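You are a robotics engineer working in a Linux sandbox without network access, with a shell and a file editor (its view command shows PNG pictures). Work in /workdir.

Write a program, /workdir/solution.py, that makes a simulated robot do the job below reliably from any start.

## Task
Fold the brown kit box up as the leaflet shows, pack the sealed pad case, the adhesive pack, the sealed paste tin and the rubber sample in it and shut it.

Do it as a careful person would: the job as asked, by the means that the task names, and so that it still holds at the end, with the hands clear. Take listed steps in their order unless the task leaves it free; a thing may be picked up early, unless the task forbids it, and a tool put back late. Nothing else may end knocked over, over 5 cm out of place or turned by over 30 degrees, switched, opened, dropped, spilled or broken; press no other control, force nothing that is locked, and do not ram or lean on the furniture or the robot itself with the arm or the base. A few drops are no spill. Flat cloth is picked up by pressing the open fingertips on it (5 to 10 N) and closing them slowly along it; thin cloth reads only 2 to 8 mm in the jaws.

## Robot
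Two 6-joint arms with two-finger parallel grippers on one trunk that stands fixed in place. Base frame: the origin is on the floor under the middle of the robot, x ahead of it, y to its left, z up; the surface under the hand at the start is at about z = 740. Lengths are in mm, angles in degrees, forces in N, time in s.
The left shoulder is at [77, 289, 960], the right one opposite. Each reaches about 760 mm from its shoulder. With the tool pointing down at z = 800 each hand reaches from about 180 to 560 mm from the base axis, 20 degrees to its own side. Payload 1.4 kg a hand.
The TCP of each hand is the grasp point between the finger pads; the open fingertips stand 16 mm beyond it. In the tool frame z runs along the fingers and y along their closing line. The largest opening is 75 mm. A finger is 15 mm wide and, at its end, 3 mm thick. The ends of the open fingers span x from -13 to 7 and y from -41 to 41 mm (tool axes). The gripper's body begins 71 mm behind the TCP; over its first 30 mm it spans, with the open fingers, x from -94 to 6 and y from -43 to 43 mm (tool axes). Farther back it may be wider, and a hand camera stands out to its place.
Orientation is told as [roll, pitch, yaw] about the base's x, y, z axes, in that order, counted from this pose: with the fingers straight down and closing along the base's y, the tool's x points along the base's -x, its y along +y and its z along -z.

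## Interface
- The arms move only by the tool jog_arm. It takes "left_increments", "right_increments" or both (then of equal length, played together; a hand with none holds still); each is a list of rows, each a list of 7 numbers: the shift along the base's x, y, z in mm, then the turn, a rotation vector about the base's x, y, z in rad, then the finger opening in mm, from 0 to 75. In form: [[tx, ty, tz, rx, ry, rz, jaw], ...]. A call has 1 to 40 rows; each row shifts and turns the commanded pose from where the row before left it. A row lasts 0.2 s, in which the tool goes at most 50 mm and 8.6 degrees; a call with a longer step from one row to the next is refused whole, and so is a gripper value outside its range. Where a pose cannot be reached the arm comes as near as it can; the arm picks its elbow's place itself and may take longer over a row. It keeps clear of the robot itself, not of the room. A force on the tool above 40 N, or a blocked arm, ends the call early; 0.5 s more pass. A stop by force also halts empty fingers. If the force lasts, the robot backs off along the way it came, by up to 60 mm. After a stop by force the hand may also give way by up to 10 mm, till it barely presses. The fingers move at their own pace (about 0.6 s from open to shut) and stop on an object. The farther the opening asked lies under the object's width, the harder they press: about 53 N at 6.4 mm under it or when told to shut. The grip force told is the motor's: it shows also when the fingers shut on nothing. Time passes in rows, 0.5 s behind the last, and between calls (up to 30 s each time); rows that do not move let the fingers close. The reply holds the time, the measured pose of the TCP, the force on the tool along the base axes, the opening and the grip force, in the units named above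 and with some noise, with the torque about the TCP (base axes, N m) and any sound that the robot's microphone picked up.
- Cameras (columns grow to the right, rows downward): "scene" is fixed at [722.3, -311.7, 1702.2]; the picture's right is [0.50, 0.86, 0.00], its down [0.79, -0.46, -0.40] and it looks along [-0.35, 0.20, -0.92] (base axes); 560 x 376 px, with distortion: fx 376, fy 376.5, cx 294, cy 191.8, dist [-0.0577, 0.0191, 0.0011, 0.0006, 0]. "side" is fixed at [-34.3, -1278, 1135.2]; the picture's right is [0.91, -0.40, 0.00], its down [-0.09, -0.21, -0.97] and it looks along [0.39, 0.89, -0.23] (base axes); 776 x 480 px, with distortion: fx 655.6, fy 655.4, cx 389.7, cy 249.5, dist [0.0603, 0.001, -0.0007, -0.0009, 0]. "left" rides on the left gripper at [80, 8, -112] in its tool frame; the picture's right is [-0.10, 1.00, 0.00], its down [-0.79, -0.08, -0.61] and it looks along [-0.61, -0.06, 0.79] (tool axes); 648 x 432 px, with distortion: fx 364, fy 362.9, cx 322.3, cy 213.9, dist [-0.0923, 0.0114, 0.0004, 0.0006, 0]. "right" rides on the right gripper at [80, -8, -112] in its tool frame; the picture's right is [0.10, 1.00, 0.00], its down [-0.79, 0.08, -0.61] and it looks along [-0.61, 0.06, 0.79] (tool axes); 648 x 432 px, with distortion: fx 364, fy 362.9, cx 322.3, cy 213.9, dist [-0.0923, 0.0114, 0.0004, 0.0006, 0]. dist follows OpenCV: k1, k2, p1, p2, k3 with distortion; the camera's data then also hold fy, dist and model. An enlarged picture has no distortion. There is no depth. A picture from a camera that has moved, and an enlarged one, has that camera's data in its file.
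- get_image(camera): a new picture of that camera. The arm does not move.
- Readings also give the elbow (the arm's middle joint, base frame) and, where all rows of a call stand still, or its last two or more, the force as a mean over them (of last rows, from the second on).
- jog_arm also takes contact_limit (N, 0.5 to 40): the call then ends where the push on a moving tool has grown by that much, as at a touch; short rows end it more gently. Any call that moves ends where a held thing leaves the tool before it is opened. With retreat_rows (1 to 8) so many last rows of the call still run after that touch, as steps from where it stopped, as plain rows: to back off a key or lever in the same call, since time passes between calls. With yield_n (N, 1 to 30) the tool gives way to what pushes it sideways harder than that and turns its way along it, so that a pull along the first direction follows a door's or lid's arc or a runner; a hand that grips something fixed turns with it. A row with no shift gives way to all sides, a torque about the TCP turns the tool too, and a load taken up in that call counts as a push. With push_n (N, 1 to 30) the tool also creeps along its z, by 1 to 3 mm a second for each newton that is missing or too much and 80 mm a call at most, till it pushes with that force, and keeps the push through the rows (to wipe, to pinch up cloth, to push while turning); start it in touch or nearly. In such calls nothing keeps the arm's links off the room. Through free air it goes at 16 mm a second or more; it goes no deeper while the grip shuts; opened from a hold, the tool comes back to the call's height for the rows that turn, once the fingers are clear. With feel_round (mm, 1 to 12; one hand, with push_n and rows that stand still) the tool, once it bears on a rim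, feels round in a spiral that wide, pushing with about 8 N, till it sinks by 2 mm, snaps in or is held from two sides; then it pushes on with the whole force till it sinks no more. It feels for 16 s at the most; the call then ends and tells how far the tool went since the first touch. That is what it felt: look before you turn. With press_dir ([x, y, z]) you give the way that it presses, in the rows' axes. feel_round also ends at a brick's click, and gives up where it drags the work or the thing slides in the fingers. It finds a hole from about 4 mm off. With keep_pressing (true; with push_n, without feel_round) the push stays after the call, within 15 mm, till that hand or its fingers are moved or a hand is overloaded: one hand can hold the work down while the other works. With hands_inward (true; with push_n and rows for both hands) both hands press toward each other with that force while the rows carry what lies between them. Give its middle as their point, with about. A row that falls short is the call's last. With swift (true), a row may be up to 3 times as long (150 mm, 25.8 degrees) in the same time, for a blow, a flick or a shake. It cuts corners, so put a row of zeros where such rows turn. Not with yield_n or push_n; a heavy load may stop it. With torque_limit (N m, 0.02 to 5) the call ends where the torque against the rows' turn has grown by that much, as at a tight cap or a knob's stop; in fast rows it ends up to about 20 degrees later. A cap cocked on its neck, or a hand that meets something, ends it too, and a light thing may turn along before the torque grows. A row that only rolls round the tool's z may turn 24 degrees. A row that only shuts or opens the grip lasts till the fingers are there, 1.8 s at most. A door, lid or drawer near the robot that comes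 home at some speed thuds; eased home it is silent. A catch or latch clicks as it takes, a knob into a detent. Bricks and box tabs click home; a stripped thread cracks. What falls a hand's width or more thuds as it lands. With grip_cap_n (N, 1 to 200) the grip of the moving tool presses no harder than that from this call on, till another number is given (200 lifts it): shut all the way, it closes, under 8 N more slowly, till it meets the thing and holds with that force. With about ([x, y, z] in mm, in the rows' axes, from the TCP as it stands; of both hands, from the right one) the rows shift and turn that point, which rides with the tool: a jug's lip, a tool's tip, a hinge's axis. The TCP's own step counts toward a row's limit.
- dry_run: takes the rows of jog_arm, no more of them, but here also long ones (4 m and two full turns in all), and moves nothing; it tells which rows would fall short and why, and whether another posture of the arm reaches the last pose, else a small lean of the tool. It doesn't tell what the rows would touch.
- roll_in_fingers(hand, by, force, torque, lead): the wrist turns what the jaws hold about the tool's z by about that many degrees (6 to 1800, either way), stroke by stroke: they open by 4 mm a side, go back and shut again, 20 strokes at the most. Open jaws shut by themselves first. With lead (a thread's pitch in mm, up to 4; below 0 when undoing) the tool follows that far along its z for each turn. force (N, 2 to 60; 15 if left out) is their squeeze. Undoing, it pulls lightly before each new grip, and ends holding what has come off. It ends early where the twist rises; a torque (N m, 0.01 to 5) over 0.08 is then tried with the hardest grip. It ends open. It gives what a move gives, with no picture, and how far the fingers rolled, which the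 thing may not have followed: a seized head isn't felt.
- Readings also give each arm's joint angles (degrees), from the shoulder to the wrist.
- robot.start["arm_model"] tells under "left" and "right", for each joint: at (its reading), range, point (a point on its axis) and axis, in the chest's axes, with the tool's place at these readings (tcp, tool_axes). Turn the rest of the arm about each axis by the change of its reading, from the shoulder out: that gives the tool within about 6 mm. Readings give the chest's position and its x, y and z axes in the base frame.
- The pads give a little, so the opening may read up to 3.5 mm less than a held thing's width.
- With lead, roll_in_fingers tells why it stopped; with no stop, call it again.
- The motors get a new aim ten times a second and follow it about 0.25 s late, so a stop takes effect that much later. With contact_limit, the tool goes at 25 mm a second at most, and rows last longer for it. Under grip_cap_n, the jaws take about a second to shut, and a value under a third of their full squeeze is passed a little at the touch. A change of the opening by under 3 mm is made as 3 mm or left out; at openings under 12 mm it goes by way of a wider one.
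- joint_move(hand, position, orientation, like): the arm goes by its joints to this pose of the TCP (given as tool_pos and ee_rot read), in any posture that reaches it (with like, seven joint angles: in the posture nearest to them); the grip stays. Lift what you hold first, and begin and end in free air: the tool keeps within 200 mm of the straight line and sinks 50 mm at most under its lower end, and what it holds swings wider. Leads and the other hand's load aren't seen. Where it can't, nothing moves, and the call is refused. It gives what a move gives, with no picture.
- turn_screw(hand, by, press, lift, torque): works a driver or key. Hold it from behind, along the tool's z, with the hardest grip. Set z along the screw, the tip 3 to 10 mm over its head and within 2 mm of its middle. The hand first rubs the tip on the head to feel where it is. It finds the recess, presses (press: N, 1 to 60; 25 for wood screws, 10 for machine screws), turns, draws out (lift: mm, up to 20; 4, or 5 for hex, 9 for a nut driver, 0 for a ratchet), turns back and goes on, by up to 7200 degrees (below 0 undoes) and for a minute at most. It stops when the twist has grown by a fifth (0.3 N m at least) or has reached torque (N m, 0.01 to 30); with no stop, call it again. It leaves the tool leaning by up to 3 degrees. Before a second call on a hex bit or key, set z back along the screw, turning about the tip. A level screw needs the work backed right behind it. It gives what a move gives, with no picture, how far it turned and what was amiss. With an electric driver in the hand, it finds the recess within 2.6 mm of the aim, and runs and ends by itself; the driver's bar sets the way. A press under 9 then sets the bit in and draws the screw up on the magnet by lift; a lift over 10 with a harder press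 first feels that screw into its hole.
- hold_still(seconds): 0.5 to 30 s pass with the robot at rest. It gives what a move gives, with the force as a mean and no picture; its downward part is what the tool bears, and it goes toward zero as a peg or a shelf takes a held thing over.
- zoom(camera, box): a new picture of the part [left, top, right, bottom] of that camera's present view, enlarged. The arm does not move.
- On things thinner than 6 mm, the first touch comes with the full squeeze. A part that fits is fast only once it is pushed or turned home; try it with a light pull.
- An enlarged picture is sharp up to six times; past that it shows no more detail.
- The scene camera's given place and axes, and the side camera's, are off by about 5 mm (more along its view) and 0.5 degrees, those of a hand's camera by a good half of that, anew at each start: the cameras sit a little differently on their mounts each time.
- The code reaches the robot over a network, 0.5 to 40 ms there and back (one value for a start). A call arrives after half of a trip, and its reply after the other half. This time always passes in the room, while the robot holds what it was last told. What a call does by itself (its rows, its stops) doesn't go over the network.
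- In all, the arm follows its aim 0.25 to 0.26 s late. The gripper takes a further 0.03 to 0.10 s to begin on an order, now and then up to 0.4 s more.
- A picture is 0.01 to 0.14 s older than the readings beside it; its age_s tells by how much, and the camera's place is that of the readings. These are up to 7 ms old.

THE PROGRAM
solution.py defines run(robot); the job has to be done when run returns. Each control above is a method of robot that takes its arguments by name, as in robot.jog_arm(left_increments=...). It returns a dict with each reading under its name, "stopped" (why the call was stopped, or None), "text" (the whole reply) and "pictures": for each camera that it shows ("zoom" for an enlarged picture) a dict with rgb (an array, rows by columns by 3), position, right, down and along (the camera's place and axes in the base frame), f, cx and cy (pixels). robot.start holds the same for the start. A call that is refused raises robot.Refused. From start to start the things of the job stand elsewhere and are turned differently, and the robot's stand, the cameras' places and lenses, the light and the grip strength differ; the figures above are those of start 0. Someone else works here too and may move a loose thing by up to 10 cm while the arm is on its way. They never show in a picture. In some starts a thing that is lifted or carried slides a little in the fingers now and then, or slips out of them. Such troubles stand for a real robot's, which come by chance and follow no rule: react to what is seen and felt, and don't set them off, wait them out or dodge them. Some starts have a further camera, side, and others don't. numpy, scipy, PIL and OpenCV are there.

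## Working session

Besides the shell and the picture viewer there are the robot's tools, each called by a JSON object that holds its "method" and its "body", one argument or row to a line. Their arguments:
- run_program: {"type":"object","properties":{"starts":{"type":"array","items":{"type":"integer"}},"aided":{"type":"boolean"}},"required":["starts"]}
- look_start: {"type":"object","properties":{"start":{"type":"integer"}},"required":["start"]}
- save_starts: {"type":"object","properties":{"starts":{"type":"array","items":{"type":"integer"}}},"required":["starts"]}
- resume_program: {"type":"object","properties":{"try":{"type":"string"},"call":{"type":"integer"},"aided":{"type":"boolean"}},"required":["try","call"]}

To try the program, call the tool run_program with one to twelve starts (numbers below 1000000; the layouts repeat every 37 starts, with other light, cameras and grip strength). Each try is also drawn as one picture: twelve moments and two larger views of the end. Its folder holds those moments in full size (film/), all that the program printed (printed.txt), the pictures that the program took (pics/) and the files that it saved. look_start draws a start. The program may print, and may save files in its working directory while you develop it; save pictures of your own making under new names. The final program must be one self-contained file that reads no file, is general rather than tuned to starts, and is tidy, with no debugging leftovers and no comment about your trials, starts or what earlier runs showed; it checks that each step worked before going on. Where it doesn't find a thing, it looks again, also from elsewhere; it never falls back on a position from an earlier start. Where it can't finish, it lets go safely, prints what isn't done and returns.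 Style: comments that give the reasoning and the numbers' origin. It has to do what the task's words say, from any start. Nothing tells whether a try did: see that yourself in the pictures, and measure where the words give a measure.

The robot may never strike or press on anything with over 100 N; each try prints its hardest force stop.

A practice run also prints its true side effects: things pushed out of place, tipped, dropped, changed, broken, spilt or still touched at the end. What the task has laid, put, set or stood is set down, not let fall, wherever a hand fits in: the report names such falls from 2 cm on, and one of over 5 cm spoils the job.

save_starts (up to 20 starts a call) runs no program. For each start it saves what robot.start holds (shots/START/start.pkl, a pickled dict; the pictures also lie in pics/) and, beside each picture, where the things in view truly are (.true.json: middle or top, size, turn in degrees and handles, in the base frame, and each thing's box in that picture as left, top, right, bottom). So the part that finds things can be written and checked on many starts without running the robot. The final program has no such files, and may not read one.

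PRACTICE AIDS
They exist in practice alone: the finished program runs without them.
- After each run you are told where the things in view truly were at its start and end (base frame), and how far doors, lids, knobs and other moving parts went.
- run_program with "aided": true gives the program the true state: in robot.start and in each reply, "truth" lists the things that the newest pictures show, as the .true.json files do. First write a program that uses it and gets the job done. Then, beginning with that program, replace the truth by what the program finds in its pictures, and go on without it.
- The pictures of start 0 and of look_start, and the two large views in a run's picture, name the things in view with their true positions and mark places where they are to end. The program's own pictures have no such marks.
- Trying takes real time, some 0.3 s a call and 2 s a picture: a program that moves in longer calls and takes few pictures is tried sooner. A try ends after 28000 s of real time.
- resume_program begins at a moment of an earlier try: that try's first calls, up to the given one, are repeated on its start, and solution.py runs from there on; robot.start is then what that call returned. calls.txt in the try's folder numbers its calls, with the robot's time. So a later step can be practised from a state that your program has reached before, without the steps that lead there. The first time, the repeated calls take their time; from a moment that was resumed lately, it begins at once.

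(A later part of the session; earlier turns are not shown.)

```bash
cd /workdir; cat src/5_ctl.py src/6_job.py
```

```text
# ---------------------------------------------------------------- driving the arms

class Arm:
    """Aims the joints beyond their goal by just what friction and the wanted force take away."""

    def __init__(self, hand, reply):
        self.hand = hand
        self.cal = np.zeros(18)
        self.jaw = 75.
        self.read(reply)
        self.restart()
        self.adrift = False

    def read(self, reply):
        self.R = Rotation.from_euler('xyz', reply[self.hand + '_ee_rot'], degrees=True).as_matrix() @ DOWN
        self.p = np.array(reply[self.hand + '_tool_pos']) + self.R @ TIP
        self.q = ik(self.hand, self.p, self.R)[0]
        self.gap = reply[self.hand + '_finger_gap']
        self.grip = reply[self.hand + '_grip_force']

    def restart(self):
        """After a stop the robot's command is where the hand stands, give or take a few mm."""
        self.sent, self.adrift = (self.p, self.R), True
        self.aim, self.goal, self.drag, self.wrench = self.q, self.q, np.zeros(6), np.zeros(6)

    def links(self):
        return self.q + sag(self.hand, self.q) + play(self.aim - self.q)

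    def pose(self):
        return true_pose(self.hand, self.links(), self.cal)

    def key(self):
        return Key(*true_pose(self.hand, self.goal + sag(self.hand, self.goal), self.cal), self.jaw, self.wrench)

    def placed(self, points):
        foot = shoulder(self.hand) - 40 * UP
        return foot + (points - foot) @ turn(self.cal[15:]).T + self.cal[12:15]

    def shape(self, key=None):
        """The arm's balls and the guard's, as it stands or at a key."""
        q, aim, jaw = self.goal, self.aim, self.jaw
        if key is not None:
            q, jaw = link_angles(self.hand, key.p, key.R, self.cal)[0], key.jaw
            aim = q + give(self.hand, q + self.cal[:6], key.wrench)
        jaw = np.array([jaw])
        return (self.placed(arm_balls(self.hand, (q + self.cal[:6])[None], jaw)[0][0]),
                guard_balls(*arm_balls(self.hand, aim[None], jaw))[0])

    def rows_to(self, aim, jaw):
        p, R = fk(self.hand, aim)[:2]
        shift = (p - R @ TIP) - (self.sent[0] - self.sent[1] @ TIP)
        spin = turn_of(R @ self.sent[1].T)
        count = int(max(norm(shift) / 49, norm(spin) / 8.5)) + 1
        self.sent, self.aim, self.jaw = (p, R), aim, float(jaw)
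        return [[*(shift / count).tolist(), *np.radians(spin / count).tolist(), self.jaw]] * count

    def rows(self, links, jaws, wrenches):
        rows = []
        for q, extra, jaw in zip(links - sag(self.hand, links), give(self.hand, links + self.cal[:6], wrenches), jaws):
            self.drag = np.clip(self.drag + 8 * (q - self.goal), -DRAG_DOWN - LASH, DRAG_UP + LASH)
            self.goal = q
            rows += self.rows_to(q + self.drag + extra, jaw)
        self.wrench = wrenches[-1]
        return rows

    def force(self):
        """The force that the tip exerts, from the joints' lag; friction makes it unsure by some 3 N."""
        weight = 1 / np.array([.45, 1.8, 1.3, .14, .14, .14]) * STIFF
        per_newton = give(self.hand, np.tile(self.q, (3, 1)), np.eye(6)[:3])
        return np.linalg.lstsq((per_newton * weight).T, (self.aim - self.q) * weight, rcond=None)[0]


PARK = {'left': Key(np.array([270., 350, 930]), tool(0), 75), 'right': Key(np.array([230., -520, 950]), tool(-45), 75)}


class Stopped(Trouble):
    """The robot ended a move early."""


class Rig:
    def __init__(self, robot):
        self.robot = robot
        self.reply = robot.start
        self.arms = {hand: Arm(hand, robot.start) for hand in HANDS}
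        self.room = Room(self.arms)
        self.belief = Belief()
        self.clicks = 0

    def take(self, reply):
        self.reply = reply
        for arm in self.arms.values():
            arm.read(reply)
        self.clicks += 'click' in (reply.get('heard') or '')

    def send(self, hand, rows, rest=0, others=(), **settings):
        """Plays the rows, and those of the other hand beside them."""
        plays = {hand: rows, OTHER[hand]: list(others)} if others else {hand: rows}
        count = max(len(rows), len(others)) + rest
        plays = {name: own + [[0.] * 6 + [self.arms[name].jaw]] * (count - len(own)) for name, own in plays.items()}
        for i in range(0, count, 40):
            self.take(self.robot.jog_arm(**{name + '_increments': own[i:i + 40] for name, own in plays.items()}, **settings))
            short = [f'{name}: {value}' for name, value in self.reply.items() if 'reach' in name]
            if self.reply['stopped'] or short:
                for name, own in plays.items():
                    self.arms[name].jaw = own[i:i + 40][-1][6]
                for name in HANDS if self.reply['stopped'] else plays:
                    self.arms[name].restart()
                raise Stopped(f"{hand} hand: {self.reply['stopped'] or short[0]}")

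    def move(self, hand, keys, step=12., rest=0, brace=0., **settings):
        """Straight through the keys, `step` mm a row. The other hand takes up the share `brace` of the level push."""
        arm, other = self.arms[hand], self.arms[OTHER[hand]]
        path = between([arm.key(), *keys], step, min(6., step / 2), 2 if brace else 4)
        links, others = link_angles(hand, path.p, path.R, arm.cal)[0], ()
        if brace:
            still = np.tile(link_angles(other.hand, *other.key()[:2], other.cal)[0], (len(links), 1))
            others = other.rows(still, [other.jaw] * len(links), -brace * path.wrench * [1, 1, 0, 0, 0, 0])
        self.send(hand, arm.rows(links, path.jaw, path.wrench), rest, others, **settings)

    def insist(self, hand, key, *pace, **settings):
        """Card that gives way between the fingers is reported as a lost load; the move then goes on."""
        for _ in range(3):
            try:
                return self.move(hand, [key], *pace, **settings)
            except Stopped as stop:
                print(stop)
                if 'held thing' not in str(stop):
                    raise

    def wait(self, seconds):
        self.take(self.robot.hold_still(seconds=seconds))

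    def settle(self, hand, tolerance=.8):
        """Nudges the joints that friction has left short of their goal."""
        arm = self.arms[hand]
        for _ in range(4):
            if norm(arm.pose()[0] - arm.key().p) < tolerance:
                return
            lag = arm.aim - arm.q
            error = arm.goal - arm.q - play(lag)
            drag = np.where(error > 0, DRAG_UP, -DRAG_DOWN)
            # A joint that already pulls the right way needs only the rest added; any other has to
            # cross its friction first.
            aim = np.where(lag * np.sign(error) > .6 * np.abs(drag), arm.aim + error, arm.goal + .85 * drag)
            aim = np.where(np.abs(error) > .06, aim, arm.aim)
            arm.drag = aim - arm.goal
            self.send(hand, arm.rows_to(aim, arm.jaw), 1)

    def route(self, hand, key):
        """A way through free air: up as far as needed, across by the joints, and down."""
        arm, best = self.arms[hand], (-np.inf, None)
        ends = [arm.key(), key]
        first, last = arm.goal + sag(hand, arm.goal), link_angles(hand, key.p, key.R, arm.cal)[0]
        at_ends = np.array([first, last])
        at_ends = self.room.margin_of_joints(hand, at_ends, at_ends, Key(None, None, np.array([arm.jaw, key.jaw])))
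        ways = product((0, 50, 120, 220), (0, 50, 120, 220), (0, 70), (0, 70))
        for *lifts, inward, ahead in sorted(ways, key=sum):
            vias = []
            for end, lift in zip(ends, lifts):
                toward = (shoulder(hand) - end.p) * [1, 1, 0]
                p = end.p + lift * UP + (inward * toward / norm(toward) + ahead * EX) * min(lift / 120, 1)
                vias.append(link_angles(hand, p, end.R, arm.cal)[0].clip(Q_LOW + 6, Q_HIGH - 6) if lift else None)
            corners = [q for q in (first, *vias, last) if q is not None]
            links = []
            for a, b in zip(corners, corners[1:]):
                (p0, p1), (R0, R1) = fk(hand, np.array([a, b]))[:2]
                count = int(max(norm(p1 - p0) / 35, norm(turn_of(R1 @ R0.T)) / 7, np.abs(b - a).max() / 7)) + 1
                links += list(np.linspace(a, b, count + 1)[1:])
            links = np.array(links)
            jaws = np.interp(np.linspace(0, 1, len(links) + 1)[1:], [.3, .7], [arm.jaw, key.jaw])
            fine = np.concatenate([(links + np.r_[[first], links[:-1]]) / 2, links])
            margin = self.room.margin_of_joints(hand, fine, fine, Key(None, None, np.r_[jaws, jaws]), need=best[0])
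            # The hand cuts corners at this speed, so 20 mm is wanted, but no more than the ends have.
            if margin > best[0] + .5:
                best = margin, (links, jaws)
            if margin > min(20, at_ends - 1):
                break
        return best[0] - min(at_ends, 0), best[1]

    def travel(self, hand, key, rest=0):
        arm = self.arms[hand]
        for _ in range(3):
            margin, (links, jaws) = self.route(hand, key)
            if margin < -3:
                self.escape(hand)
                continue
            try:
                self.send(hand, arm.rows(links, jaws, np.zeros((len(links), 6))), rest, grip_cap_n=200)
            except Stopped as stop:
                print(stop)
                if norm(arm.key().p - key.p) > 15:
                    continue
            if arm.adrift:    # only a move by the joints sets the command outright
                p, R = arm.sent
                self.take(self.robot.joint_move(hand=hand, position=(p - R @ TIP).tolist(), like=list(self.reply[hand + '_joint angles']),
                                                orientation=Rotation.from_matrix(R @ DOWN).as_euler('xyz', degrees=True).tolist()))
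                arm.adrift = False
            return
        raise Trouble(f'no free way for the {hand} hand')

    def park(self, hand):
        if norm(self.arms[hand].key().p - PARK[hand].p) > 30:
            self.travel(hand, PARK[hand])

    def escape(self, hand, jaw=75):
        """After a move that went wrong: opens and draws back, from wherever the hand stands."""
        for _ in range(3):
            p, R = self.arms[hand].key()[:2]
            try:
                self.move(hand, [Key(p, R, jaw)], rest=2, grip_cap_n=200)
                self.move(hand, [Key(p + (TABLE + 95 - p[2]).clip(10) * (UP - R[:, 2]) / (1 - R[2, 2]), R, jaw)])
                return
            except Stopped:
                continue

    def picture(self, camera, data=None):
        """A new picture, with both arms blanked out of it."""
        picture = Picture(camera, data or self.robot.get_image(camera=camera)['pictures'][camera])
        if camera in HANDS:    # the camera's place tells where the arm has come to rest
            arm, (place, axes) = self.arms[camera], MOUNT[camera]
            arm.R = picture.axes @ axes.T
            arm.p = picture.position - arm.R @ place
            arm.q = ik(camera, arm.p, arm.R)[0]
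            picture.links = arm.links()
        eye, axes = self.belief.camera(picture)
        for hand, arm in self.arms.items():
            balls = arm.placed(arm_balls(hand, (arm.links() + arm.cal[:6])[None], np.array([arm.gap]))[0][0])
            picture.hide(balls, RADII + (4 if hand == camera else 8), eye, axes)
        return picture

    def believe(self):
        self.room.box = self.belief.box()
        for hand, arm in self.arms.items():
            arm.cal = self.belief.x[Belief.PART[hand]]

    def glance(self, picture):
        """Learns what it can from a picture that may show little of the box."""
        self.belief.update(picture, 2)
        self.believe()

    def look(self, camera, picture=None):
        """Brings the belief up to date with a new picture. Returns the fit, or None if the box is not seen."""
        picture = picture or self.picture(camera)
        belief, second = deepcopy(self.belief), deepcopy(self.belief)
        fit = belief.update(picture)
        astray = (fit.sought >= 8) & (fit.found < .55 * fit.sought)
        if astray.any() or fit.share < .7:    # an earlier fit may have been wrong, or a crease has crept
            second.moved(12)
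            second.loosen('angles', 12. * CARRIES[astray].any(0) * second.loose * (second.x[Belief.PART['angles']] > 3))
            again = second.update(picture, 12)
            if again.share >= GOOD_FIT and again.score > fit.score + 3:
                belief, fit = second, again
        if fit.share < GOOD_FIT:    # someone may have moved the box
            pictures = [self.picture('scene'), picture]
            belief.search(pictures, 140, 42)
            fit = [belief.update(one) for one in pictures][-1]
        if fit.share < GOOD_FIT:
            return None
        self.belief = belief
        self.believe()
        return fit


# ---------------------------------------------------------------- finding the blank

def view_key(room, hand, point, spin=0, tilt=0, side=0):
    """A pose over `point`, turned against the arm's plane as asked. If there is no room for that, the
    hand comes toward its shoulder and looks out from there."""
    toward = (shoulder(hand) - point) * [1, 1, 0]
    azimuth = atan(-toward[1], -toward[0])
    for share in np.arange(0, 1, .05):
        key = Key(point + toward * share / 2, tool(0, 40 * share, azimuth) @ DOWN @ tool(azimuth + spin, tilt, azimuth + side), 75)
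        if room.margin(hand, [key]) > 10:
            return key
    return None


def inspect(rig, hand, *names, sure=2.):
    """Looks from where most is learnt, until these creases are known to `sure` degrees."""
    room, belief, arm = rig.room, rig.belief, rig.arms[hand]
    rig.believe()
    for _ in range(4):
        middle = np.mean([room.box.crease(name)[0] for name in names] or [room.box.origin], 0) * [1, 1, 0] + TABLE * UP
        views = []
        for dx, dy, z, spin, tilt, side in belief.random.uniform([-120, -120, 75, -100, 0, 0], [80, 120, 190, 100, 40, 360], (90, 6)):
            p = middle + [dx, dy, z]
            key = Key(p, tool(atan(*(p - shoulder(hand))[1::-1]) + spin, tilt, side), 75)
            q, slack = link_angles(hand, key.p, key.R, arm.cal)
            if slack > 15 and (q > Q_LOW + 8).all() and (q < Q_HIGH - 8).all():
                views.append((belief.doubt_after(hand, key) + np.abs(q - arm.goal).max() / 120, key))
        for _, key in sorted(views, key=lambda view: view[0]):
            if room.margin(hand, [key], need=15) > 15 and rig.route(hand, key)[0] > 0:
                rig.travel(hand, key, 1)
                if rig.look(hand) and all(rig.belief.doubt(name) < sure for name in names):
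                    return
                break
        belief = rig.belief
    raise Trouble(f'cannot make out the box ({", ".join(names)})')


def spot(rig, picture, names=KINDS):
    """Notes where the things in this picture lie, and returns their names."""
    found = set()
    for name in names:
        thing = find_thing(picture, *rig.belief.camera(picture), name)
        if thing is not None:
            if np.abs(rig.room.box.local(thing.middle)).max() < 85:    # it stands on the box's floor
                thing = find_thing(picture, *rig.belief.camera(picture), name, TABLE + CARD) or thing
            rig.room.things[name] = thing
            found.add(name)
    return found


def survey(rig):
    """Finds the blank, and calibrates each arm on it: six views that turn every wrist joint both ways."""
    room, belief = rig.room, rig.belief
    pictures = [rig.picture(camera, rig.robot.start['pictures'][camera]) for camera in ('scene', 'right')]
    belief.search(pictures, 230, 56)
    for picture in pictures:
        belief.update(picture)
    rig.believe()
    room.bench = find_bench([(picture, *belief.camera(picture)) for picture in pictures], room.box)
    for hand in ('right', 'left'):
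        rig.park(OTHER[hand])
        seen = 0
        for spin, tilt, side, v, z in ((0, 0, 0, 0, 150), (70, 20, 60, 20, 130), (30, 30, 0, -20, 120),
                                       (-30, 25, -70, 0, 130), (-75, 15, -40, 20, 110), (0, 20, 80, 30, 100)):
            key = view_key(room, hand, room.box.point(-50, v + 20 * SIDE[hand], z), spin, tilt, side)
            if key is not None:
                rig.travel(hand, key, 2)
                pictures.append(rig.picture(hand))
                seen += rig.look(hand, pictures[-1]) is not None
        if seen < 4:
            raise Trouble(f'the {hand} camera did not find the blank')
    rig.travel('left', view_key(room, 'left', room.box.origin + [-60, 270, 200]), 1)
    close = spot(rig, rig.picture('left'))
    rig.park('left')
    pictures.append(rig.picture('scene'))
    rig.look('scene', pictures[-1])
    spot(rig, pictures[-1], set(KINDS) - close)
    room.bench = room.bench._replace(**dict(zip(('edge', 'back'), find_bench(
        [(picture, *rig.belief.camera(picture)) for picture in pictures], room.box))))
```

```bash
cd /workdir; cat src/7_pinch.py src/8_ears.py
```

```text
# ---------------------------------------------------------------- folding with one hand
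# A crease keeps 0.55 of what it was bent beyond 11 degrees, and 0.65 if it is held there for 6 s. So each
# panel is lifted a little, then stood up, and then bent far past the upright.

SIDES = 'near', 'far'
DEPTH = {'near': 52.8, 'far': 52.8, 'near wing': 44.8, 'far wing': 44.8, 'flap': 45., 'top': 60.}
SPAN = {'near': (0, -60, 60), 'far': (0, -60, 60), 'flap': (0, -55, 55), 'near wing': (0, -30, 30), 'far wing': (0, -30, 30),
        'top': (-50, 50)}    # the inner wall is taken by a tab
# The side walls and the wings have to stay square, and the flap well short of it,
# since its spring against the front wall is all that keeps the lid shut.
GOAL = {'near': 149, 'far': 149, 'near wing': 168, 'far wing': 168, 'flap': 92}
PRESS = 19.    # as much as the arm gives at full stretch without counting as blocked
LIFTED = 12.5    # from this angle on an edge stands high enough for a fingertip to get a hold
LEVEL = -3.    # this roll puts the outer fingertip on the bench while the inner one is on the card


def spring_back(angle):
    return .65 * max(angle - 11, 0)


def crease_moment(angle):
    """What a crease as long as a side wall's asks for: 3.5 N mm for each degree that it would spring back."""
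    return 3.5 * (angle - spring_back(angle))


class Pinch:
    """A hand astride a crease. Places are (outward, up) from the crease. The inner fingertip,
    the anchor, pins the card; a roll of the hand lifts the outer one."""

    inset, press, clearance = 7., PRESS, 11.
    rolls = 40, 34, 28, 22

    def __init__(self, box, name, hand, along, flip, roll):
        origin, self.axis = box.crease(name)
        self.origin = (origin + along * self.axis) * [1, 1, 0] + (TABLE + CARD / 2) * UP
        self.out = cross(UP, self.axis)
        self.name, self.hand, self.flip, self.roll = name, hand, flip, roll
        self.depth, self.start = DEPTH[name], max(box.angles[name], 0)
        self.touch = name, PANELS[name].parent, 'floor', 'inner', name + ' front ear', name + ' back ear'

    def span(self, roll, inset, angle):
        """The opening at which the outer finger just touches the panel."""
        if angle - roll <= 90:
            return inset * cos(roll) + self.depth * cos(angle - roll) + CARD / 2 * (sin(angle - roll) - sin(roll))
        return (inset * sin(angle) + CARD / 2 * (1 - cos(angle))) / sin(angle - roll)

    def key(self, roll, anchor, gap, angle, press=0., moment=0., jaw=None):
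        """`press` bears on the anchor, and `moment` turns about it as the fold does."""
        closing = cos(roll) * self.out + sin(roll) * UP
        y, z = self.flip * closing, sin(roll) * self.out - cos(roll) * UP
        p = self.origin + anchor[0] * self.out + anchor[1] * UP + gap / 2 * closing
        wrench = wrench_at(-press * UP, -gap / 2 * closing) + np.r_[0, 0, 0, moment * self.axis]
        return Key(p, np.stack([cross(y, z), y, z], 1), gap if jaw is None else jaw, wrench, {self.name: angle})

    def landing(self):
        """Hover, come close, touch and press. On a flat panel the outer fingertip takes a share of the
        push at first, so that it is sure to reach the bench."""
        wide = min(75, self.span(LEVEL, self.inset, self.start) + self.clearance)
        stages = ((25 + self.depth * sin(self.start), 0, 0), (4, 0, 0), (-2, 1, .5), (0, .6 * self.press, .3), (0, self.press, .12))
        return [self.key(LEVEL, (-self.inset, CARD / 2 + height), wide, self.start, press, -share * press * wide * (self.start < 20))
                for height, press, share in stages]

    def leaving(self, roll, inset, angle):
        return [self.key(turned, (-inset, CARD / 2 + height), 75, angle, press)
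                for turned, height, press in ((roll, 0, 3), (roll / 2, 8, 0), (0, 22 + self.depth * sin(angle), 0))]

    def keys(self):
        return self.landing() + self.folding()


class Lift(Pinch):
    """The pad catches a flat panel's cut edge by only a millimetre, and creeps off it within seconds.
    With the anchor right on the crease the opening stays the same, so the roll can be quick."""

    inset, squeeze = 3., 13

    def folding(self):
        gap = self.span(LEVEL, 0, self.start)
        return [self.key(roll, (0, CARD / 2), gap, self.start + roll - LEVEL, self.press - max(roll, 0) / 7,
                         2 * (roll - LEVEL) if roll > LEVEL else -.12 * self.press * gap, gap - 1.4)
                for roll in np.linspace(LEVEL, self.roll, 5)]

    def work(self, rig):
        arm, keys = rig.arms[self.hand], self.folding()
        arm.jaw = 0
        rig.move(self.hand, [keys[0]._replace(jaw=0)], 3, rest=5, grip_cap_n=self.squeeze)
        arm.jaw = arm.gap - .8
        keys = [key._replace(jaw=arm.jaw) for key in keys]
        rig.belief.folded(self.name, max(self.start, 10), 7)
        rig.move(self.hand, keys[1:], 14, rest=2, grip_cap_n=200)
        rig.move(self.hand, keys[2:3], 10)
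        rig.move(self.hand, self.leaving(self.roll / 2, 3, 18))


class Climb(Pinch):
    """Once the edge stands 10 mm high, it sticks on the outer pad as the fingers shut, and the inner
    fingertip slides up the panel's face: the panel ends upright between the pads. Rolled further, it
    bends with the bench holding the rest of the blank down."""

    press = 10.
    rolls = 59, 56, 52, 46, 40, 34, 28, 22

    def __init__(self, box, name, hand, along, flip, roll):
        super().__init__(box, name, hand, along, flip, min(roll, GOAL[name] - 90))

    def landing(self):
        height = self.depth * sin(self.start) - 15
        if height < 5:
            return super().landing()
        return [self.key(0, (self.depth * cos(self.start) / 2 - 30, height + above), 60, self.start) for above in (40, 0, 0)]

    def on_face(self, angle, radius, side):
        return np.array([cos(angle), sin(angle)]) * radius + side * CARD / 2 * np.array([sin(angle), -cos(angle)])

    def clamped(self, roll, radius, press):
        """From 135 degrees on a side wall's ears bear on the blank and bend back, at 30 N mm a degree."""
        angle = 90 + roll
        ears = 30 * max(angle - 135, 0) * (self.name in SIDES)
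        press += ears / 60
        return self.key(roll, self.on_face(angle, radius, -1), CARD, angle, press,
                        crease_moment(angle) * (press > 0) + ears - press * radius * sin(roll), 0)

    def folding(self, radius=32.):
        return [self.clamped(roll, radius, 3) for roll in np.linspace(0, self.roll, 5)]

    def work(self, rig):
        arm = rig.arms[self.hand]
        rig.belief.folded(self.name, (self.start + 45) / 2, 20)
        arm.jaw = 0
        if arm.wrench.any():
            rig.move(self.hand, [self.key(-2, (-1, CARD / 2), 24, self.start, self.press, jaw=0)], rest=2)
        else:
            rig.move(self.hand, [self.clamped(0, self.depth - 15, 0)], 4, rest=3)
        for _ in range(2):    # the edge has carried the hand up, and does so further as the push eases
            radius = (arm.pose()[0] - self.origin) @ UP
            rig.move(self.hand, [self.clamped(-2, radius, 3)], 8)
        if not 1 < arm.gap < 4:
            raise Stopped(f'the {self.name} panel was not caught')
        radius = (arm.pose()[0] - self.origin) @ UP
        hoped, upright = spring_back(90 + self.roll), self.clamped(0, radius, 0)
        rig.belief.folded(self.name, hoped - 15, 15)
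        rig.move(self.hand, self.folding(radius), 8)
        rig.wait(6)
        rig.belief.folded(self.name, hoped, 4)
        if self.name in SIDES and self.roll > 50:
            for ear in self.touch[-2:]:
                rig.belief.folded(ear, 100 - 2 * self.roll, 7)
        rig.move(self.hand, [self.clamped(self.roll / 2, radius, 3), upright], 10)
        out = upright.p + self.depth * cos(hoped) / 2 * self.out
        rig.move(self.hand, [Key(out, upright.R, 60)], 6, rest=1)
        rig.move(self.hand, [Key(out + (75 - radius) * UP, upright.R, 60)])


class Flatten(Pinch):
    """Where the wrist cannot roll far enough, the outer fingertip carries a standing panel over toward the
    anchor, keeping to one spot on it. A tilted fingertip holds with a friction of only 0.3, so the arm
    pushes inward as well, as hard as the bench's friction (also 0.3) takes."""

    inset, press = 52., 18.
    rolls = 40, 35, 30

    def folding(self):
        keys, radius = [], self.inset * sin(self.roll)
        for angle in np.linspace(self.start, GOAL[self.name], 9):
            out = self.inset + radius * cos(angle) + CARD / 2 * sin(angle)
            up = radius * sin(angle) - CARD / 2 * (1 + cos(angle))
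            roll = atan(up, out)
            gap = np.hypot(out, up) if angle - roll > 90 else min(75, self.span(roll, self.inset, angle))
            push = min(crease_moment(angle), 4 * (angle - self.start)) / radius
            key = self.key(roll, (-self.inset, CARD / 2), gap, angle, self.press, push * (radius + self.inset * cos(angle)))
            inward = wrench_at(-min(push * sin(angle), .32 * self.press) * self.out, -self.flip * gap / 2 * key.R[:, 1])
            keys.append(key._replace(wrench=key.wrench + inward))
        return keys

    def work(self, rig):
        keys, hoped = self.folding(), spring_back(GOAL[self.name])
        rig.belief.folded(self.name, (self.start + hoped) / 2, 12)
        for key in keys:
            rig.move(self.hand, [key], 8)
        rig.wait(6)
        rig.move(self.hand, keys[:1:-1], 8)
        rig.move(self.hand, self.leaving(self.roll * .6, self.inset, hoped))


def plan_pinch(room, box, floor, name, enough=0.):
    """The best (kind, hand, along, flip, roll). Once a panel stands, only what takes it to `enough` will do."""
    def margin_of(grip, need):
        pinch = grip[0](box, name, *grip[1:])
        return min(pinch.origin[0] - room.bench.edge - 6,
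                   room.margin(pinch.hand, pinch.keys(), pinch.touch, need, box=box, other=room.parked(OTHER[pinch.hand])))

    angle = box.angles[name]
    if angle < LIFTED:
        ways = [((Lift.rolls[0] - roll) / 3, Lift, roll) for roll in Lift.rolls]
    else:
        rolls = {min(roll, GOAL[name] - 90) for roll in Climb.rolls}
        ways = [((max(rolls) - roll) / 3, Climb, roll) for roll in rolls if angle < 50 or spring_back(90 + roll) >= enough]
        ways += [(3 + (Flatten.rolls[0] - roll) / 3, Flatten, roll) for roll in Flatten.rolls if angle >= 50 and 'wing' in name]
    return best([(cost + abs(along) / 50, (kind, hand, along, flip, roll)) for cost, kind, roll in ways
                 for hand, along, flip in product(HANDS if name == 'top' else ['right'], SPAN[name], (1, -1))], margin_of, floor)


def arrive(rig, hand, key):
    """Goes to a pose over the work and looks from there, which takes out what is left of the arm's
    error. False if the box no longer lies where the move was planned for."""
    planned = rig.room.box
    rig.park(OTHER[hand])
    rig.travel(hand, key, 1)
    return rig.look(hand) is not None and norm(rig.room.box.local(key.p) - planned.local(key.p)) < 15


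def pinch(rig, name, kind, *grip):
    hand = grip[0]
    if arrive(rig, hand, kind(rig.room.box, name, *grip).landing()[0]):
        action = kind(rig.room.box, name, *grip)
        try:
            rig.move(hand, action.landing()[1:2], rest=1)
            rig.settle(hand)
            rig.move(hand, action.landing()[2:], 4)
            action.work(rig)
        except Stopped as stop:
            print(stop)
            rig.escape(hand)
            rig.belief.moved(8)
        rig.belief.moved(9)
    inspect(rig, hand, name)


def wall_keys(box, name, along, flip, lean):
    """Over a standing wall, astride it, and shut on it. A wall that leans out is pulled upright."""
    origin, axis = box.crease(name)
    out = cross(UP, axis)
    R = turn(lean * out) @ np.stack([-flip * axis, flip * out, -UP], 1)
    p = origin + along * axis + 32 * UP
    return [Key(p + 12 * out + 45 * UP, R, 75), Key(p + 12 * out, R, 75), Key(p + 4 * out, R, 30), Key(p, R, 0)]


def plan_shift(room, goal):
    def margin_of(grip, need):
        touch = grip[0], grip[0] + ' front ear', grip[0] + ' back ear', 'top', 'inner'
        return min(room.margin('right', wall_keys(box, *grip), touch, need, box=box, other=room.parked('left'))
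                   for box in (room.box, Box(goal, room.box.angles)))

    walls = [name for name in ('near', 'far') if room.box.angles[name] > 50]
    return best([(abs(grip[1]) / 50 + abs(grip[3]) / 5, grip)
                 for grip in product(walls, (0, -50, 50), (1, -1), (0, 20, -20))], margin_of)[0]


def shift(rig, goal, grip):
    """Takes the box by a standing wall and slides it."""
    room, arm, planned = rig.room, rig.arms['right'], rig.room.box
    if arrive(rig, 'right', wall_keys(planned, *grip)[0]):
        keys = wall_keys(room.box, *grip)
        try:
            rig.move('right', keys[1:2])
            rig.move('right', keys[2:], 4, rest=3)
            if 1 < arm.gap < 5:
                keys = wall_keys(Box(goal, room.box.angles), *grip)
                rig.belief.moved(0, (goal + planned.pose) / 2)
                rig.move('right', keys[3:], 6, rest=1)
                rig.belief.moved(0, goal)
            rig.move('right', keys[1:2], 6, rest=1, grip_cap_n=200)
            rig.move('right', keys[:1])
        except Stopped as stop:
            print(stop)
            rig.escape('right')
            rig.belief.moved(25)
        rig.belief.moved(8)
        rig.belief.folded(grip[0], planned.angles[grip[0]], 3)
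    inspect(rig, 'right')


def make_room(rig, planner, *task, good=-1.):
    """A plan for the task. If there is no good one, the box is first slid to where there is."""
    room = rig.room
    for _ in range(3):
        plan, score = planner(room, room.box, -np.inf, *task)
        move, score = None, score + 3
        if plan is not None and score - 3 > good:
            break
        costs = [(norm((pose - room.box.pose) * [1, 1, 2]) / 50 + abs(pose[2]) / 6, pose) for pose in room.places()]
        for cost, pose in sorted(costs, key=lambda place: place[0]):
            there, gain = planner(room, Box(pose, room.box.angles), score + cost, *task)
            grip = there and plan_shift(room, pose)
            if grip:
                move, score = (pose, grip), gain - cost
        if move is None:
            break
        shift(rig, *move)
        good = -12
    else:
        plan = planner(room, room.box, -np.inf, *task)[0]
    if plan is None:
        raise Trouble(f'no room for the hands ({task[0]})')
    return plan


def raise_panel(rig, name, enough):
    """Pinches a panel, in whichever way its angle allows, until it stays at the angle wanted."""
    for _ in range(8):
        if rig.room.box.angles[name] >= enough:
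            return
        pinch(rig, name, *make_room(rig, plan_pinch, name, enough + 2))
    raise Trouble(f'the {name} panel does not stay up')


def raise_sides(rig):
    """The wall with more room comes first; the box can then be slid by it to make room for the other. The
    far wall has to stay square by itself. For the near one the wrist seldom rolls that far, so it is held later."""
    room = rig.room

    def ease(name):
        return min(plan_pinch(room, room.box.folded({name: angle}), -99, name)[1] for angle in (0, 20)) + 4 * (name == 'far')

    for name in sorted(SIDES, key=ease, reverse=True):
        raise_panel(rig, name, 56)
    raise_panel(rig, 'far', 85)
    raise_panel(rig, 'near', 63)


def fold_wings(rig):
    """Wings and flap are creased while the lid still lies on the bench, which backs it."""
    room, wanted = rig.room, {'near wing': 85, 'far wing': 85, 'flap': 35}
    for _ in range(14):
        left = [name for name in wanted if room.box.angles[name] < wanted[name]]
        if not left:
            return
        name = max(left, key=lambda name: plan_pinch(room, room.box, -99, name, wanted[name])[1])
        pinch(rig, name, *make_room(rig, plan_pinch, name, wanted[name]))
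    raise Trouble('the wings or the flap do not stay folded')


# ---------------------------------------------------------------- the ears

EARS = [name for name in HINGES if name.endswith(' ear')]
# How far an ear is turned, and how far it has to stay in. A rising wall pushes the front ears further in,
# as the side walls can still give. Behind, it would jam under an ear that is 3 degrees short of square.
EAR_TURN = {name: (168, 87.5) if 'back' in name else (150, 70) for name in EARS}


def ear_keys(box, name, hand, flip, lead):
    """Over an ear, astride it, shut on it, turned round its crease, and off it. The shutting fingers may
    already bend it by `lead`, which also turns the box by a quarter of that. The hand presses the side wall
    down along its whole length, so that the box does not turn along."""
    wall, (s, t), start = PANELS[name].parent, np.sign(PANELS[name].pivot[:2]), box.angles[name]
    goal = EAR_TURN[name][0]

    def place(lean, angle, height):
        R, origin = box.folded({wall: lean, name: angle}).frames()[name]
        return origin + R @ [s * (91.5 + height), t * (83.3 + 44 + 4 * flip), CARD / 2], R

    def key(angle, jaw, press=0.):
        p, R = place(89, angle, 32)
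        x, z = flip * t * R[:, 1], -s * R[:, 0]
        return Key(p, np.stack([x, cross(z, x), z], 1), jaw, wrench_at(-press * UP, box.crease(wall)[0] - p), {name: min(angle, goal)})

    rest = min(spring_back(goal), 92)
    first, last = key(start + lead, 0), key(rest, 40)
    astride = Key(place(box.angles[wall], start, 40)[0] * [1, 1, 0] + first.p[2] * UP, first.R, 50)
    return ([astride._replace(p=astride.p + 45 * UP), astride, first]
            + [key(angle, 0, 12) for angle in np.linspace(start + lead, goal + lead / 4, 8)]
            + [key(angle, 0, press) for angle, press in ((rest + 45, 8), (rest + 20, 5), (rest, 0))] + [last, last._replace(p=last.p + 50 * UP)])


def plan_ear(room, box, floor, name):
    def margin_of(grip, need):
        return min(box.crease(wall)[0][0] - room.bench.edge - 6,
                   room.margin(grip[0], ear_keys(box, name, *grip), (name, wall), need, room.parked(OTHER[grip[0]]), box))

    wall = PANELS[name].parent
    return best([(grip[2] / 10 + (grip[0] == 'left'), grip) for grip in product(HANDS, (1, -1), (0, 15, 30))], margin_of, floor)


def fold_ear(rig, name, grip):
    hand, wall = grip[0], PANELS[name].parent
    if arrive(rig, hand, ear_keys(rig.room.box, name, *grip)[0]):
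        keys = ear_keys(rig.room.box, name, *grip)
        try:
            rig.move(hand, keys[1:2])
            rig.move(hand, keys[2:3], 4, rest=3)
            if rig.arms[hand].gap < 1:
                raise Stopped(f'the {name} was not caught')
            rig.belief.folded(name, EAR_TURN[name][1] + 6, 10)
            rig.move(hand, keys[3:11], 14)
            rig.wait(7 if 'back' in name else 3)
            rig.move(hand, keys[11:14], 14)
            rig.move(hand, keys[14:15], rest=2)
            rig.move(hand, keys[15:])
        except Stopped as stop:
            print(stop)
            rig.escape(hand)
        rig.belief.moved(10)
        rig.belief.folded(wall, rig.room.box.angles[wall], 3)
    inspect(rig, hand, name, sure=3)


def fold_ears(rig):
    """The ear with most room goes first, so that the box is slid as seldom as can be."""
    room = rig.room
    raise_panel(rig, 'top', LIFTED)    # the ears would be in the way later
    for _ in range(10):
        left = [name for name in EARS if room.box.angles[name] < EAR_TURN[name][1]]
        if not left:
            return
        name = max(left, key=lambda name: plan_ear(room, room.box, -99, name)[1])
        fold_ear(rig, name, make_room(rig, plan_ear, name))
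    raise Trouble('the ears do not stay folded in')
```

```bash
cd /workdir; cat src/9_front.py src/9z_run.py; cat dev/f1.py dev/dry.py
```

```text
# ---------------------------------------------------------------- the front wall, with two hands

# The near wall leans out, which lifts its ear above the front wall. There the ear would jam under the inner
# wall by friction, so the right hand keeps the near wall upright while the left one works.

FRONT_PARTS = 'front', 'top', 'inner', 'near front ear', 'far front ear'


def hold_keys(box, *grip):
    """Shut on the near wall, keeping it upright and pressing it on the bench."""
    keys = wall_keys(box, 'near', *grip)
    origin, axis = box.crease('near')
    keys[-1] = keys[-1]._replace(R=turn(axis) @ keys[-1].R)
    return keys + [keys[-1]._replace(wrench=wrench_at(-12 * UP, origin - keys[-1].p), folds={'near': 90})]


def plan_hold(room, box, work):
    """The best way for the right hand to hold the box while the left one goes through `work`."""
    def margin_of(grip, need):
        keys = hold_keys(box, *grip)
        margin = min(box.crease('near')[0][0] - room.bench.edge - 6, room.margin('right', keys, ['near'], need, room.parked('left'), box))
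        if margin < need:
            return margin
        return min(margin, room.margin('left', work, FRONT_PARTS, need, room.arms['right'].shape(keys[-1]), box))

    return best([(abs(along) / 25 + abs(lean) / 10, (along, flip, lean))
                 for along, flip, lean in product((0, -25, -50), (1, -1), (0, -15, -30))], margin_of)


class Roll:
    """The left hand's inner fingertip on the inner wall, `radius` from its crease. It pushes with `force`
    and pulls `outward` along the card. Where no gap is given, the outer finger is on the front wall, and
    pushes that `inward`. The tip's corner and the arm's bending put the touch 3 mm ahead of the tip."""

    def __init__(self, box, along, lean):
        self.box, self.along, self.lean = box, along, lean
        self.start = [box.angles[name] for name in FRONT_PARTS[:3]]

    def key(self, front, top, inner, radius, roll, gap, force, outward=0., inward=0., off=3.):
        u, v = self.box.axes[:, 0], self.box.axes[:, 1]
        folds = {'front': front, 'top': top, 'inner': inner}
        R, t = self.box.folded(folds).frames()['inner']
        tip = t + R @ [self.along, PANELS['inner'].pivot[1] + radius, -off * min(1, (270 - front - top - inner) / 60)]
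        turned = turn(-roll * u) @ turn(self.lean * v)
        y, z = turned @ v, -turned @ UP
        gap = (88 - self.box.local(tip)[1]) / cos(roll) if gap is None else gap
        return Key(tip + gap / 2 * y, np.stack([cross(y, z), y, z], 1), gap,
                   wrench_at(R @ [0, outward, force], -gap / 2 * y) + wrench_at(-inward * v, gap / 2 * y), folds)

    def lag(self, arm, key):
        """How far the inner fingertip is short of its place at this key, across the card."""
        p, R = arm.pose()
        return (key.p - key.jaw / 2 * key.R[:, 1] - p + arm.gap / 2 * R[:, 1]) @ self.box.folded(key.folds).frames()['inner'][0][:, 2]

    def raising(self):
        """The shut fingers go under the lifted edge and carry it round; the front wall has the longer lever and
        rises first. After a try that failed the card stands already, and they only come up to it."""
        def level(out, height, push=0.):
            return self.key(*self.start, 0, 42, 0, 0)._replace(p=self.box.point(self.along, out, height), wrench=wrench_at(push * (UP - v)))

        v, (front, top, inner) = self.box.axes[:, 1], self.start
        if front + top + inner > 110:
            return ([self.key(*self.start, 30, 20, 0, 0, off=off) for off in (45, 5)]
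                    + [self.key(angle, top, inner, 30, 20, 0, 2.5) for angle in ((front + 88) / 2, 88)])
        (_, foot, under), (_, edge, high) = (self.box.local(self.key(*self.start, radius, 42, 0, 0, off=0).p) for radius in (7, 50))
        edge, under = max(edge, foot + 10), max(under, 9)
        low = np.clip(high - 9, 4, under)
        bent = max(top + inner - 2, 28)
        rows = [(12, bent + 2, 4, 10, 42, 0, 3.2, .5, .5, 2), (30, bent, 2, 10, 42, 0, 4.5, .5, 0, 2),
                (55, bent, 2, 10, 42, 0, 4, .3, 0, 2), (85, bent, 2, 10, 42, 15, 3.5, 0, 0, 1)]
        return ([level(edge + 45, 65), level(edge + 14, low + 2), level(edge - 4, low), level(foot + 2, under, 2)]
                + [self.key(*row) for row in rows if row[0] > front + 5])

    def rolling(self):
        """Of two creases in a row, the one that gives first takes all the bend. The top one has to, so the
        fingertip stays close to it until it is square. It then goes out, for the lever that the tabs need
        to scrape over the floor."""
        #       front top inner radius roll gap force outward inward
        rows = [(89, 40, 5, 18, 38, 36, 5, .5), (89, 60, 7, 20, 32, 38, 7.5), (89, 85, 9, 22, 24, None, 8, 0, 2),
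                (89, 85, 10, 40, 20, None, 3, 2, 4), (89, 92, 25, 40, 10, None, 6, 1, 3), (89, 90, 50, 40, 0, None, 5.5, 2.5, 4),
                (89, 88, 72, 41, 0, None, 5, 3, 6)]
        return [row for row in rows if row[1] + row[2] > sum(self.start[1:]) + 10]

    def closing(self):
        keys = [self.key(89, 78, 100, 42, 0, None, 6, 3, 7)]
        shut = keys[0]._replace(jaw=4, wrench=wrench_at(-self.box.axes[:, 1] - 6 * UP))
        free = Key(shut.p, shut.R, 35, folds=shut.folds)
        return keys + [shut, free, free._replace(p=free.p + 70 * UP)]

    def keys(self):
        return self.raising() + [self.key(*row) for row in self.rolling()] + self.closing()

    def work(self, rig):
        """Where the card does not give, the push grows by 2 N at a time."""
        arm = rig.arms['left']
        for key in self.raising()[1:]:
            rig.insist('left', key, 6, rest=2)
        for row in self.rolling():
            for extra in range(0, 9, 2):
                key = self.key(*row[:6], row[6] + extra, *row[7:])
                rig.insist('left', key, 6, rest=2)
                if self.lag(arm, key) < 3 + row[3] / 15:
                    break
            else:
                raise Stopped('the inner wall does not give')
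        for key in self.closing()[:2]:
            rig.insist('left', key, 6, rest=3)
        if not 6 < arm.gap < 11:
            raise Stopped('the inner wall did not go down')


def strip_keys(box, along, lean, roll, spin, force):
    """The flat of the shut fingertips on the strip between the two creases. The tabs stand in their slots'
    mouths; they click home at about 12 N, and 26 N levels the strip."""
    R, p = box.axes @ turn(roll * EX) @ turn(lean * EY) @ tool(spin), box.point(along, 79.5, 57.5)
    return [Key(p - 40 * R[:, 2], R, 0), Key(p + 6 * UP, R, 0)] + [Key(p, R, 0, wrench_at(-push * UP)) for push in (3, force)]


def plan_press(room, box, hand, places, force, other):
    def margin_of(press, need):
        return min(box.point(press[0], 83, 0)[0] - room.bench.edge - 10,
                   room.margin(hand, strip_keys(box, *press), FRONT_PARTS + ('near', 'far'), need, other, box))

    return best([(abs(lean) / 10 + abs(roll - 5) / 10, (along, lean, roll, spin, force))
                 for along, lean, roll, spin in product(places, (0, 10, 20, -10), (0, 10, 20), (-90, 90))], margin_of)


def plan_front(room, box, floor, name):
    def left_margin(grip, need):
        work = Roll(box, *grip).keys()
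        margin = min(box.point(grip[0], 83, 0)[0] - room.bench.edge - 6, room.margin('left', work, FRONT_PARTS, need, room.parked('right'), box))
        if margin < need:
            return margin
        press, first = plan_press(room, box.folded(work[-3].folds), 'right', (60, 74), 18, room.arms['left'].shape(work[-3]))
        pin, second = plan_hold(room, box, work) if press else (None, -np.inf)
        others[grip] = pin, press
        return min(margin, 3 + min(first, second))

    others = {}
    grip, score = best([(abs(along + 30) / 20 + abs(lean + 15) / 8, (along, lean))
                        for along, lean in product((-15, -30, -45, -58), (-5, -15, -28))], left_margin, floor)
    return grip and (grip, *others[grip]), score


def press_strip(rig, hand, press):
    rig.travel(hand, strip_keys(rig.room.box, *press)[0], 1)
    rig.look(hand)
    keys = strip_keys(rig.room.box, *press)
    rig.move(hand, keys[1:2], 6, rest=1)
    rig.settle(hand)
    rig.move(hand, keys[2:], 4, rest=3)
    return keys[2::-1]


def roll_front(rig, grip, pin, press):
    """The right hand holds a side wall upright, as a stop for the front wall, while the left one rolls the
    inner wall over. Then the left one keeps it there while the right one presses the tabs home."""
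    room, left, clicks, sides = rig.room, rig.arms['left'], rig.clicks, rig.room.box.angles
    if arrive(rig, 'right', hold_keys(room.box, *pin)[0]):
        hold = hold_keys(room.box, *pin)
        try:
            rig.move('right', hold[1:2])
            rig.move('right', hold[2:4], 4, rest=3)
            if not 1 < rig.arms['right'].gap < 5:
                raise Stopped('the side wall was not caught')
            rig.move('right', hold[4:])
            rig.belief.folded('near', 89, 2)
            rig.belief.moved(3)
            rig.believe()
            rig.travel('left', Roll(room.box, *grip).raising()[0], 1)
            rig.look('left')
            roll = Roll(room.box, *grip)
            for name, angle in zip(FRONT_PARTS, (45, 45, 45, 88, 88)):
                rig.belief.folded(name, angle, 3 if 'ear' in name else 20)
            roll.work(rig)
            rig.move('right', hold[3:4])
            rig.move('right', hold[1:2], 6, rest=1)
            rig.move('right', hold[:1])
            for name, angle in zip(FRONT_PARTS + ('near', 'far'), (90, 72, 108, 89, 89, 88.5, 88.5)):
                rig.belief.folded(name, angle, 1.5)
            rig.belief.moved(6)
            rig.believe()
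            back = press_strip(rig, 'right', press)
            for jaw in (9.5, 13, 35):
                rig.insist('left', Key(*left.key()[:2], jaw), rest=3)
            rig.move('right', back, 8)
            rig.move('left', roll.closing()[-1:])
        except Stopped as stop:
            print(stop)
            rig.escape('left')
            rig.escape('right')
        if rig.clicks == clicks:
            for name, angle in zip(FRONT_PARTS[:3], (50, 48, 55)):
                rig.belief.folded(name, angle, 18)
            for name in SIDES:
                rig.belief.folded(name, sides[name], 3)
        rig.belief.moved(8)
        rig.believe()
    rig.park('right')
    inspect(rig, 'left', 'front', sure=3)


def fold_front(rig):
    """The front wall stays upright only if the tabs are in their slots."""
    room = rig.room
    for _ in range(4):
        if room.box.angles['front'] > 84:
            rig.belief.locked(*FRONT_PARTS, 'near', 'far')
            rig.believe()
            rig.park('left')
            press = plan_press(room, room.box, 'right', (0, -35, -65), 27, room.parked('left'))[0]
            if press:
                with suppress(Stopped):
                    rig.move('right', press_strip(rig, 'right', press), 8)
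                rig.escape('right')
                rig.belief.moved(5)
            return
        roll_front(rig, *make_room(rig, plan_front, 'front wall'))
    raise Trouble('the tabs do not catch in their slots')


# ---------------------------------------------------------------- the job

STEPS = (('find the blank', survey), ('raise the side walls', raise_sides), ('fold the ears in', fold_ears),
         ('roll the front wall over', fold_front), ('fold the wings and the flap', fold_wings),
         ('raise the lid', raise_lid), ('pack the four things', pack), ('shut the lid', shut_lid))


def clear_hands(rig):
    for hand in HANDS:
        with suppress(Trouble, rig.robot.Refused):
            if rig.arms[hand].jaw < 75 or rig.arms[hand].wrench.any():
                rig.escape(hand)
    for hand in HANDS:
        with suppress(Trouble, rig.robot.Refused):
            rig.park(hand)


def attempt(rig, step):
    """Each step starts from what it sees, so one that went wrong can be begun again. Returns the last trouble."""
    for _ in range(3):
        try:
            return step(rig)
        except (Trouble, rig.robot.Refused) as error:
            print('trouble:', error)
            trouble = error
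            clear_hands(rig)
            rig.belief.moved(10)
            rig.look('scene')
    return trouble


def run(robot):
    rig = Rig(robot)
    for i, (_, step) in enumerate(STEPS):
        trouble = attempt(rig, step)
        if trouble:
            print(f'Stopped: {trouble}. Not done:', ', '.join(name for name, _ in STEPS[i:]))
            return
    clear_hands(rig)
    print('The box is folded, packed and shut.')

def traced(f,what):
    def g(b,*a):
        p0=tpose(b); mv=b.move; print(f.__name__,*[x.name+str(x.pose.round()) if isinstance(x,Thing) else round(x) if isinstance(x,float) else x for x in a],'n%d'%b.robot.n,b.room.box.pose.round(),end='\n    ')
        def move(h,ks,*x,**k):
            try: mv(h,ks,*x,**k)
            finally: print(h[0]+'%.0f'%b.arms[h].gap,what(b),end=' | ')
        b.move=move
        try: return f(b,*a)
        finally: del b.move; print('=>',what(b),'d',*(tpose(b)-p0).astype(int),'t%.0f'%b.robot.t)
    return g
def LID_(b): return hs(b,'back','lid','flap')
lift_lid=traced(lift_lid,LID_); tuck_lid=traced(tuck_lid,LID_); roll_front=traced(roll_front,lambda b:hs(b,'front','top','inner'))
_carry=traced(carry,lambda b:'')
def tthing(b,n):
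    t=b.robot.T.get(n) or b.robot.T.get('sealed '+n); return np.r_[t['centre'],t.get('yaw',0)].round() if t else None
def carry(b,thing,*a):
    t0=tthing(b,thing.name); r=_carry(b,thing,*a); print('    true',t0,'->',tthing(b,thing.name),'hoped',r.pose.round()); return r
_mr=make_room
def make_room(b,planner,*a,**k):
    t=time.process_time()
    try: return _mr(b,planner,*a,**k)
    except Trouble: print('   no room at',b.room.box.pose.round(),b.room.bench,{short(k):round(v) for k,v in b.room.box.angles.items() if v>3}); raise
    finally: t=time.process_time()-t; t>25 and print('   cpu',planner.__name__,round(t))
def run(robot):
    b=rig(robot); DBG['errs']=1; done=b.extra.setdefault('done',0)
    try:
        for i,(what,step) in list(enumerate(STEPS))[done:globals().get('LAST',9)]:
            trouble=attempt(b,step)
            if trouble: ck(b,'fail'); say('STOP',what,trouble); break
            b.extra['done']=i+1; print('==',what,ang(b),b.room.box.pose.round(),tpose(b).round()); ck(b,str(i+1))
        else:
            clear_hands(b); b.picture('scene'); say('DONE',ang(b))
        zoom_at(b,'scene',b.room.box.point(0,0,30),220)
    except Exception: say(traceback.format_exc()[-900:]); ck(b,'fail')
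    dump()
# runs solution.py against a purely kinematic stand-in:  dry.py [layouts]
import runpy,numpy as np,sys,os,time
os.makedirs('/tmp/dry',exist_ok=True); os.chdir('/tmp/dry')
G=runpy.run_path('/workdir/solution.py')['run'].__globals__
exec(open('/workdir/dev/tl.py').read())
exec(open('/workdir/dev/furn.py').read())
class Fake:
    Refused=KeyboardInterrupt
    def __init__(s): s.start={}; s.b=None; s.t=0; s.w=2.2
    def rep(s):
        d={'stopped':None,'time_s':s.t}
        for h,a in s.b.arms.items():
            p,R=G['fk'](h,a.goal)[:2]; d[h+'_tool_pos']=p-R@G['TIP']; d[h+'_ee_rot']=G['Rotation'].from_matrix(R@G['DOWN'].T).as_euler('xyz',degrees=True); d[h+'_finger_gap']=(a.jaw+3*(a.jaw<7)) if a.jaw else s.w; d[h+'_grip_force']=0
            d[h+'_contact_force']=[0,0,0]; d[h+'_joint angles']=[0]*7
        s.b.clicks+=1
        return d
    def jog_arm(s,**k): s.t+=.5+.2*max(len(v) for n,v in k.items() if 'incr' in n); return s.rep()
    def joint_move(s,**k): return s.rep()
    def hold_still(s,seconds): s.t+=seconds; return s.rep()
def look(b,cam,*a):
    b.belief.P*=1e-6; b.believe(); return G['Fit'](0,0,0,1.,np.full(15,20),np.full(15,20))
rig0=G['rig']
def rig(r):
    if G['CK']: b=rig0(r)
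    else:
        s,th=load(LAYOUT); c,y=boxpose(th); r.start=s; b=G['Rig'](G['Counted'](r,0)); b.belief.moved(0,[*c,G['wrap'](np.degrees(y))]); b.believe(); furnish(b,LAYOUT,th,G); f.b=b; b.extra={'done':1}
        for h in G['HANDS']: b.travel(h,G['PARK'][h])
    f.b=b; return b
c0=G['carry']
def carry(b,thing,hand,tilt,width,*a):
    f.w=width
    try: return c0(b,thing,hand,tilt,width,*a)
    finally: f.w=2.2
def attempt(b,step):
    try: step(b)
    except G['Trouble'] as e: return e
G.update(rig=rig,carry=carry,attempt=attempt,hinges=lambda b,now=False:dict(b.room.box.angles),ck=lambda b,n:None,zoom_at=lambda *a:None,dump=lambda:None,spot=lambda b,p,names=():set(names)&set(b.room.things),tthing=lambda b,n:0)
G['Rig'].look=look; G['Rig'].picture=G['Rig'].glance=lambda *a:None
lw=G['Lift'].work
def work(s,b): lw(s,b); b.belief.folded(s.name,15,3)
G['Lift'].work=work
for LAYOUT in map(int,sys.argv[1:] or [16]):
    G['LOGF']=open('log%d.txt'%LAYOUT,'w'); print(LAYOUT,end=' '); t=time.time(); f=Fake(); G['run'](f); print('   cpu %.0f sim %.0f'%(time.time()-t,f.t),flush=True)
```

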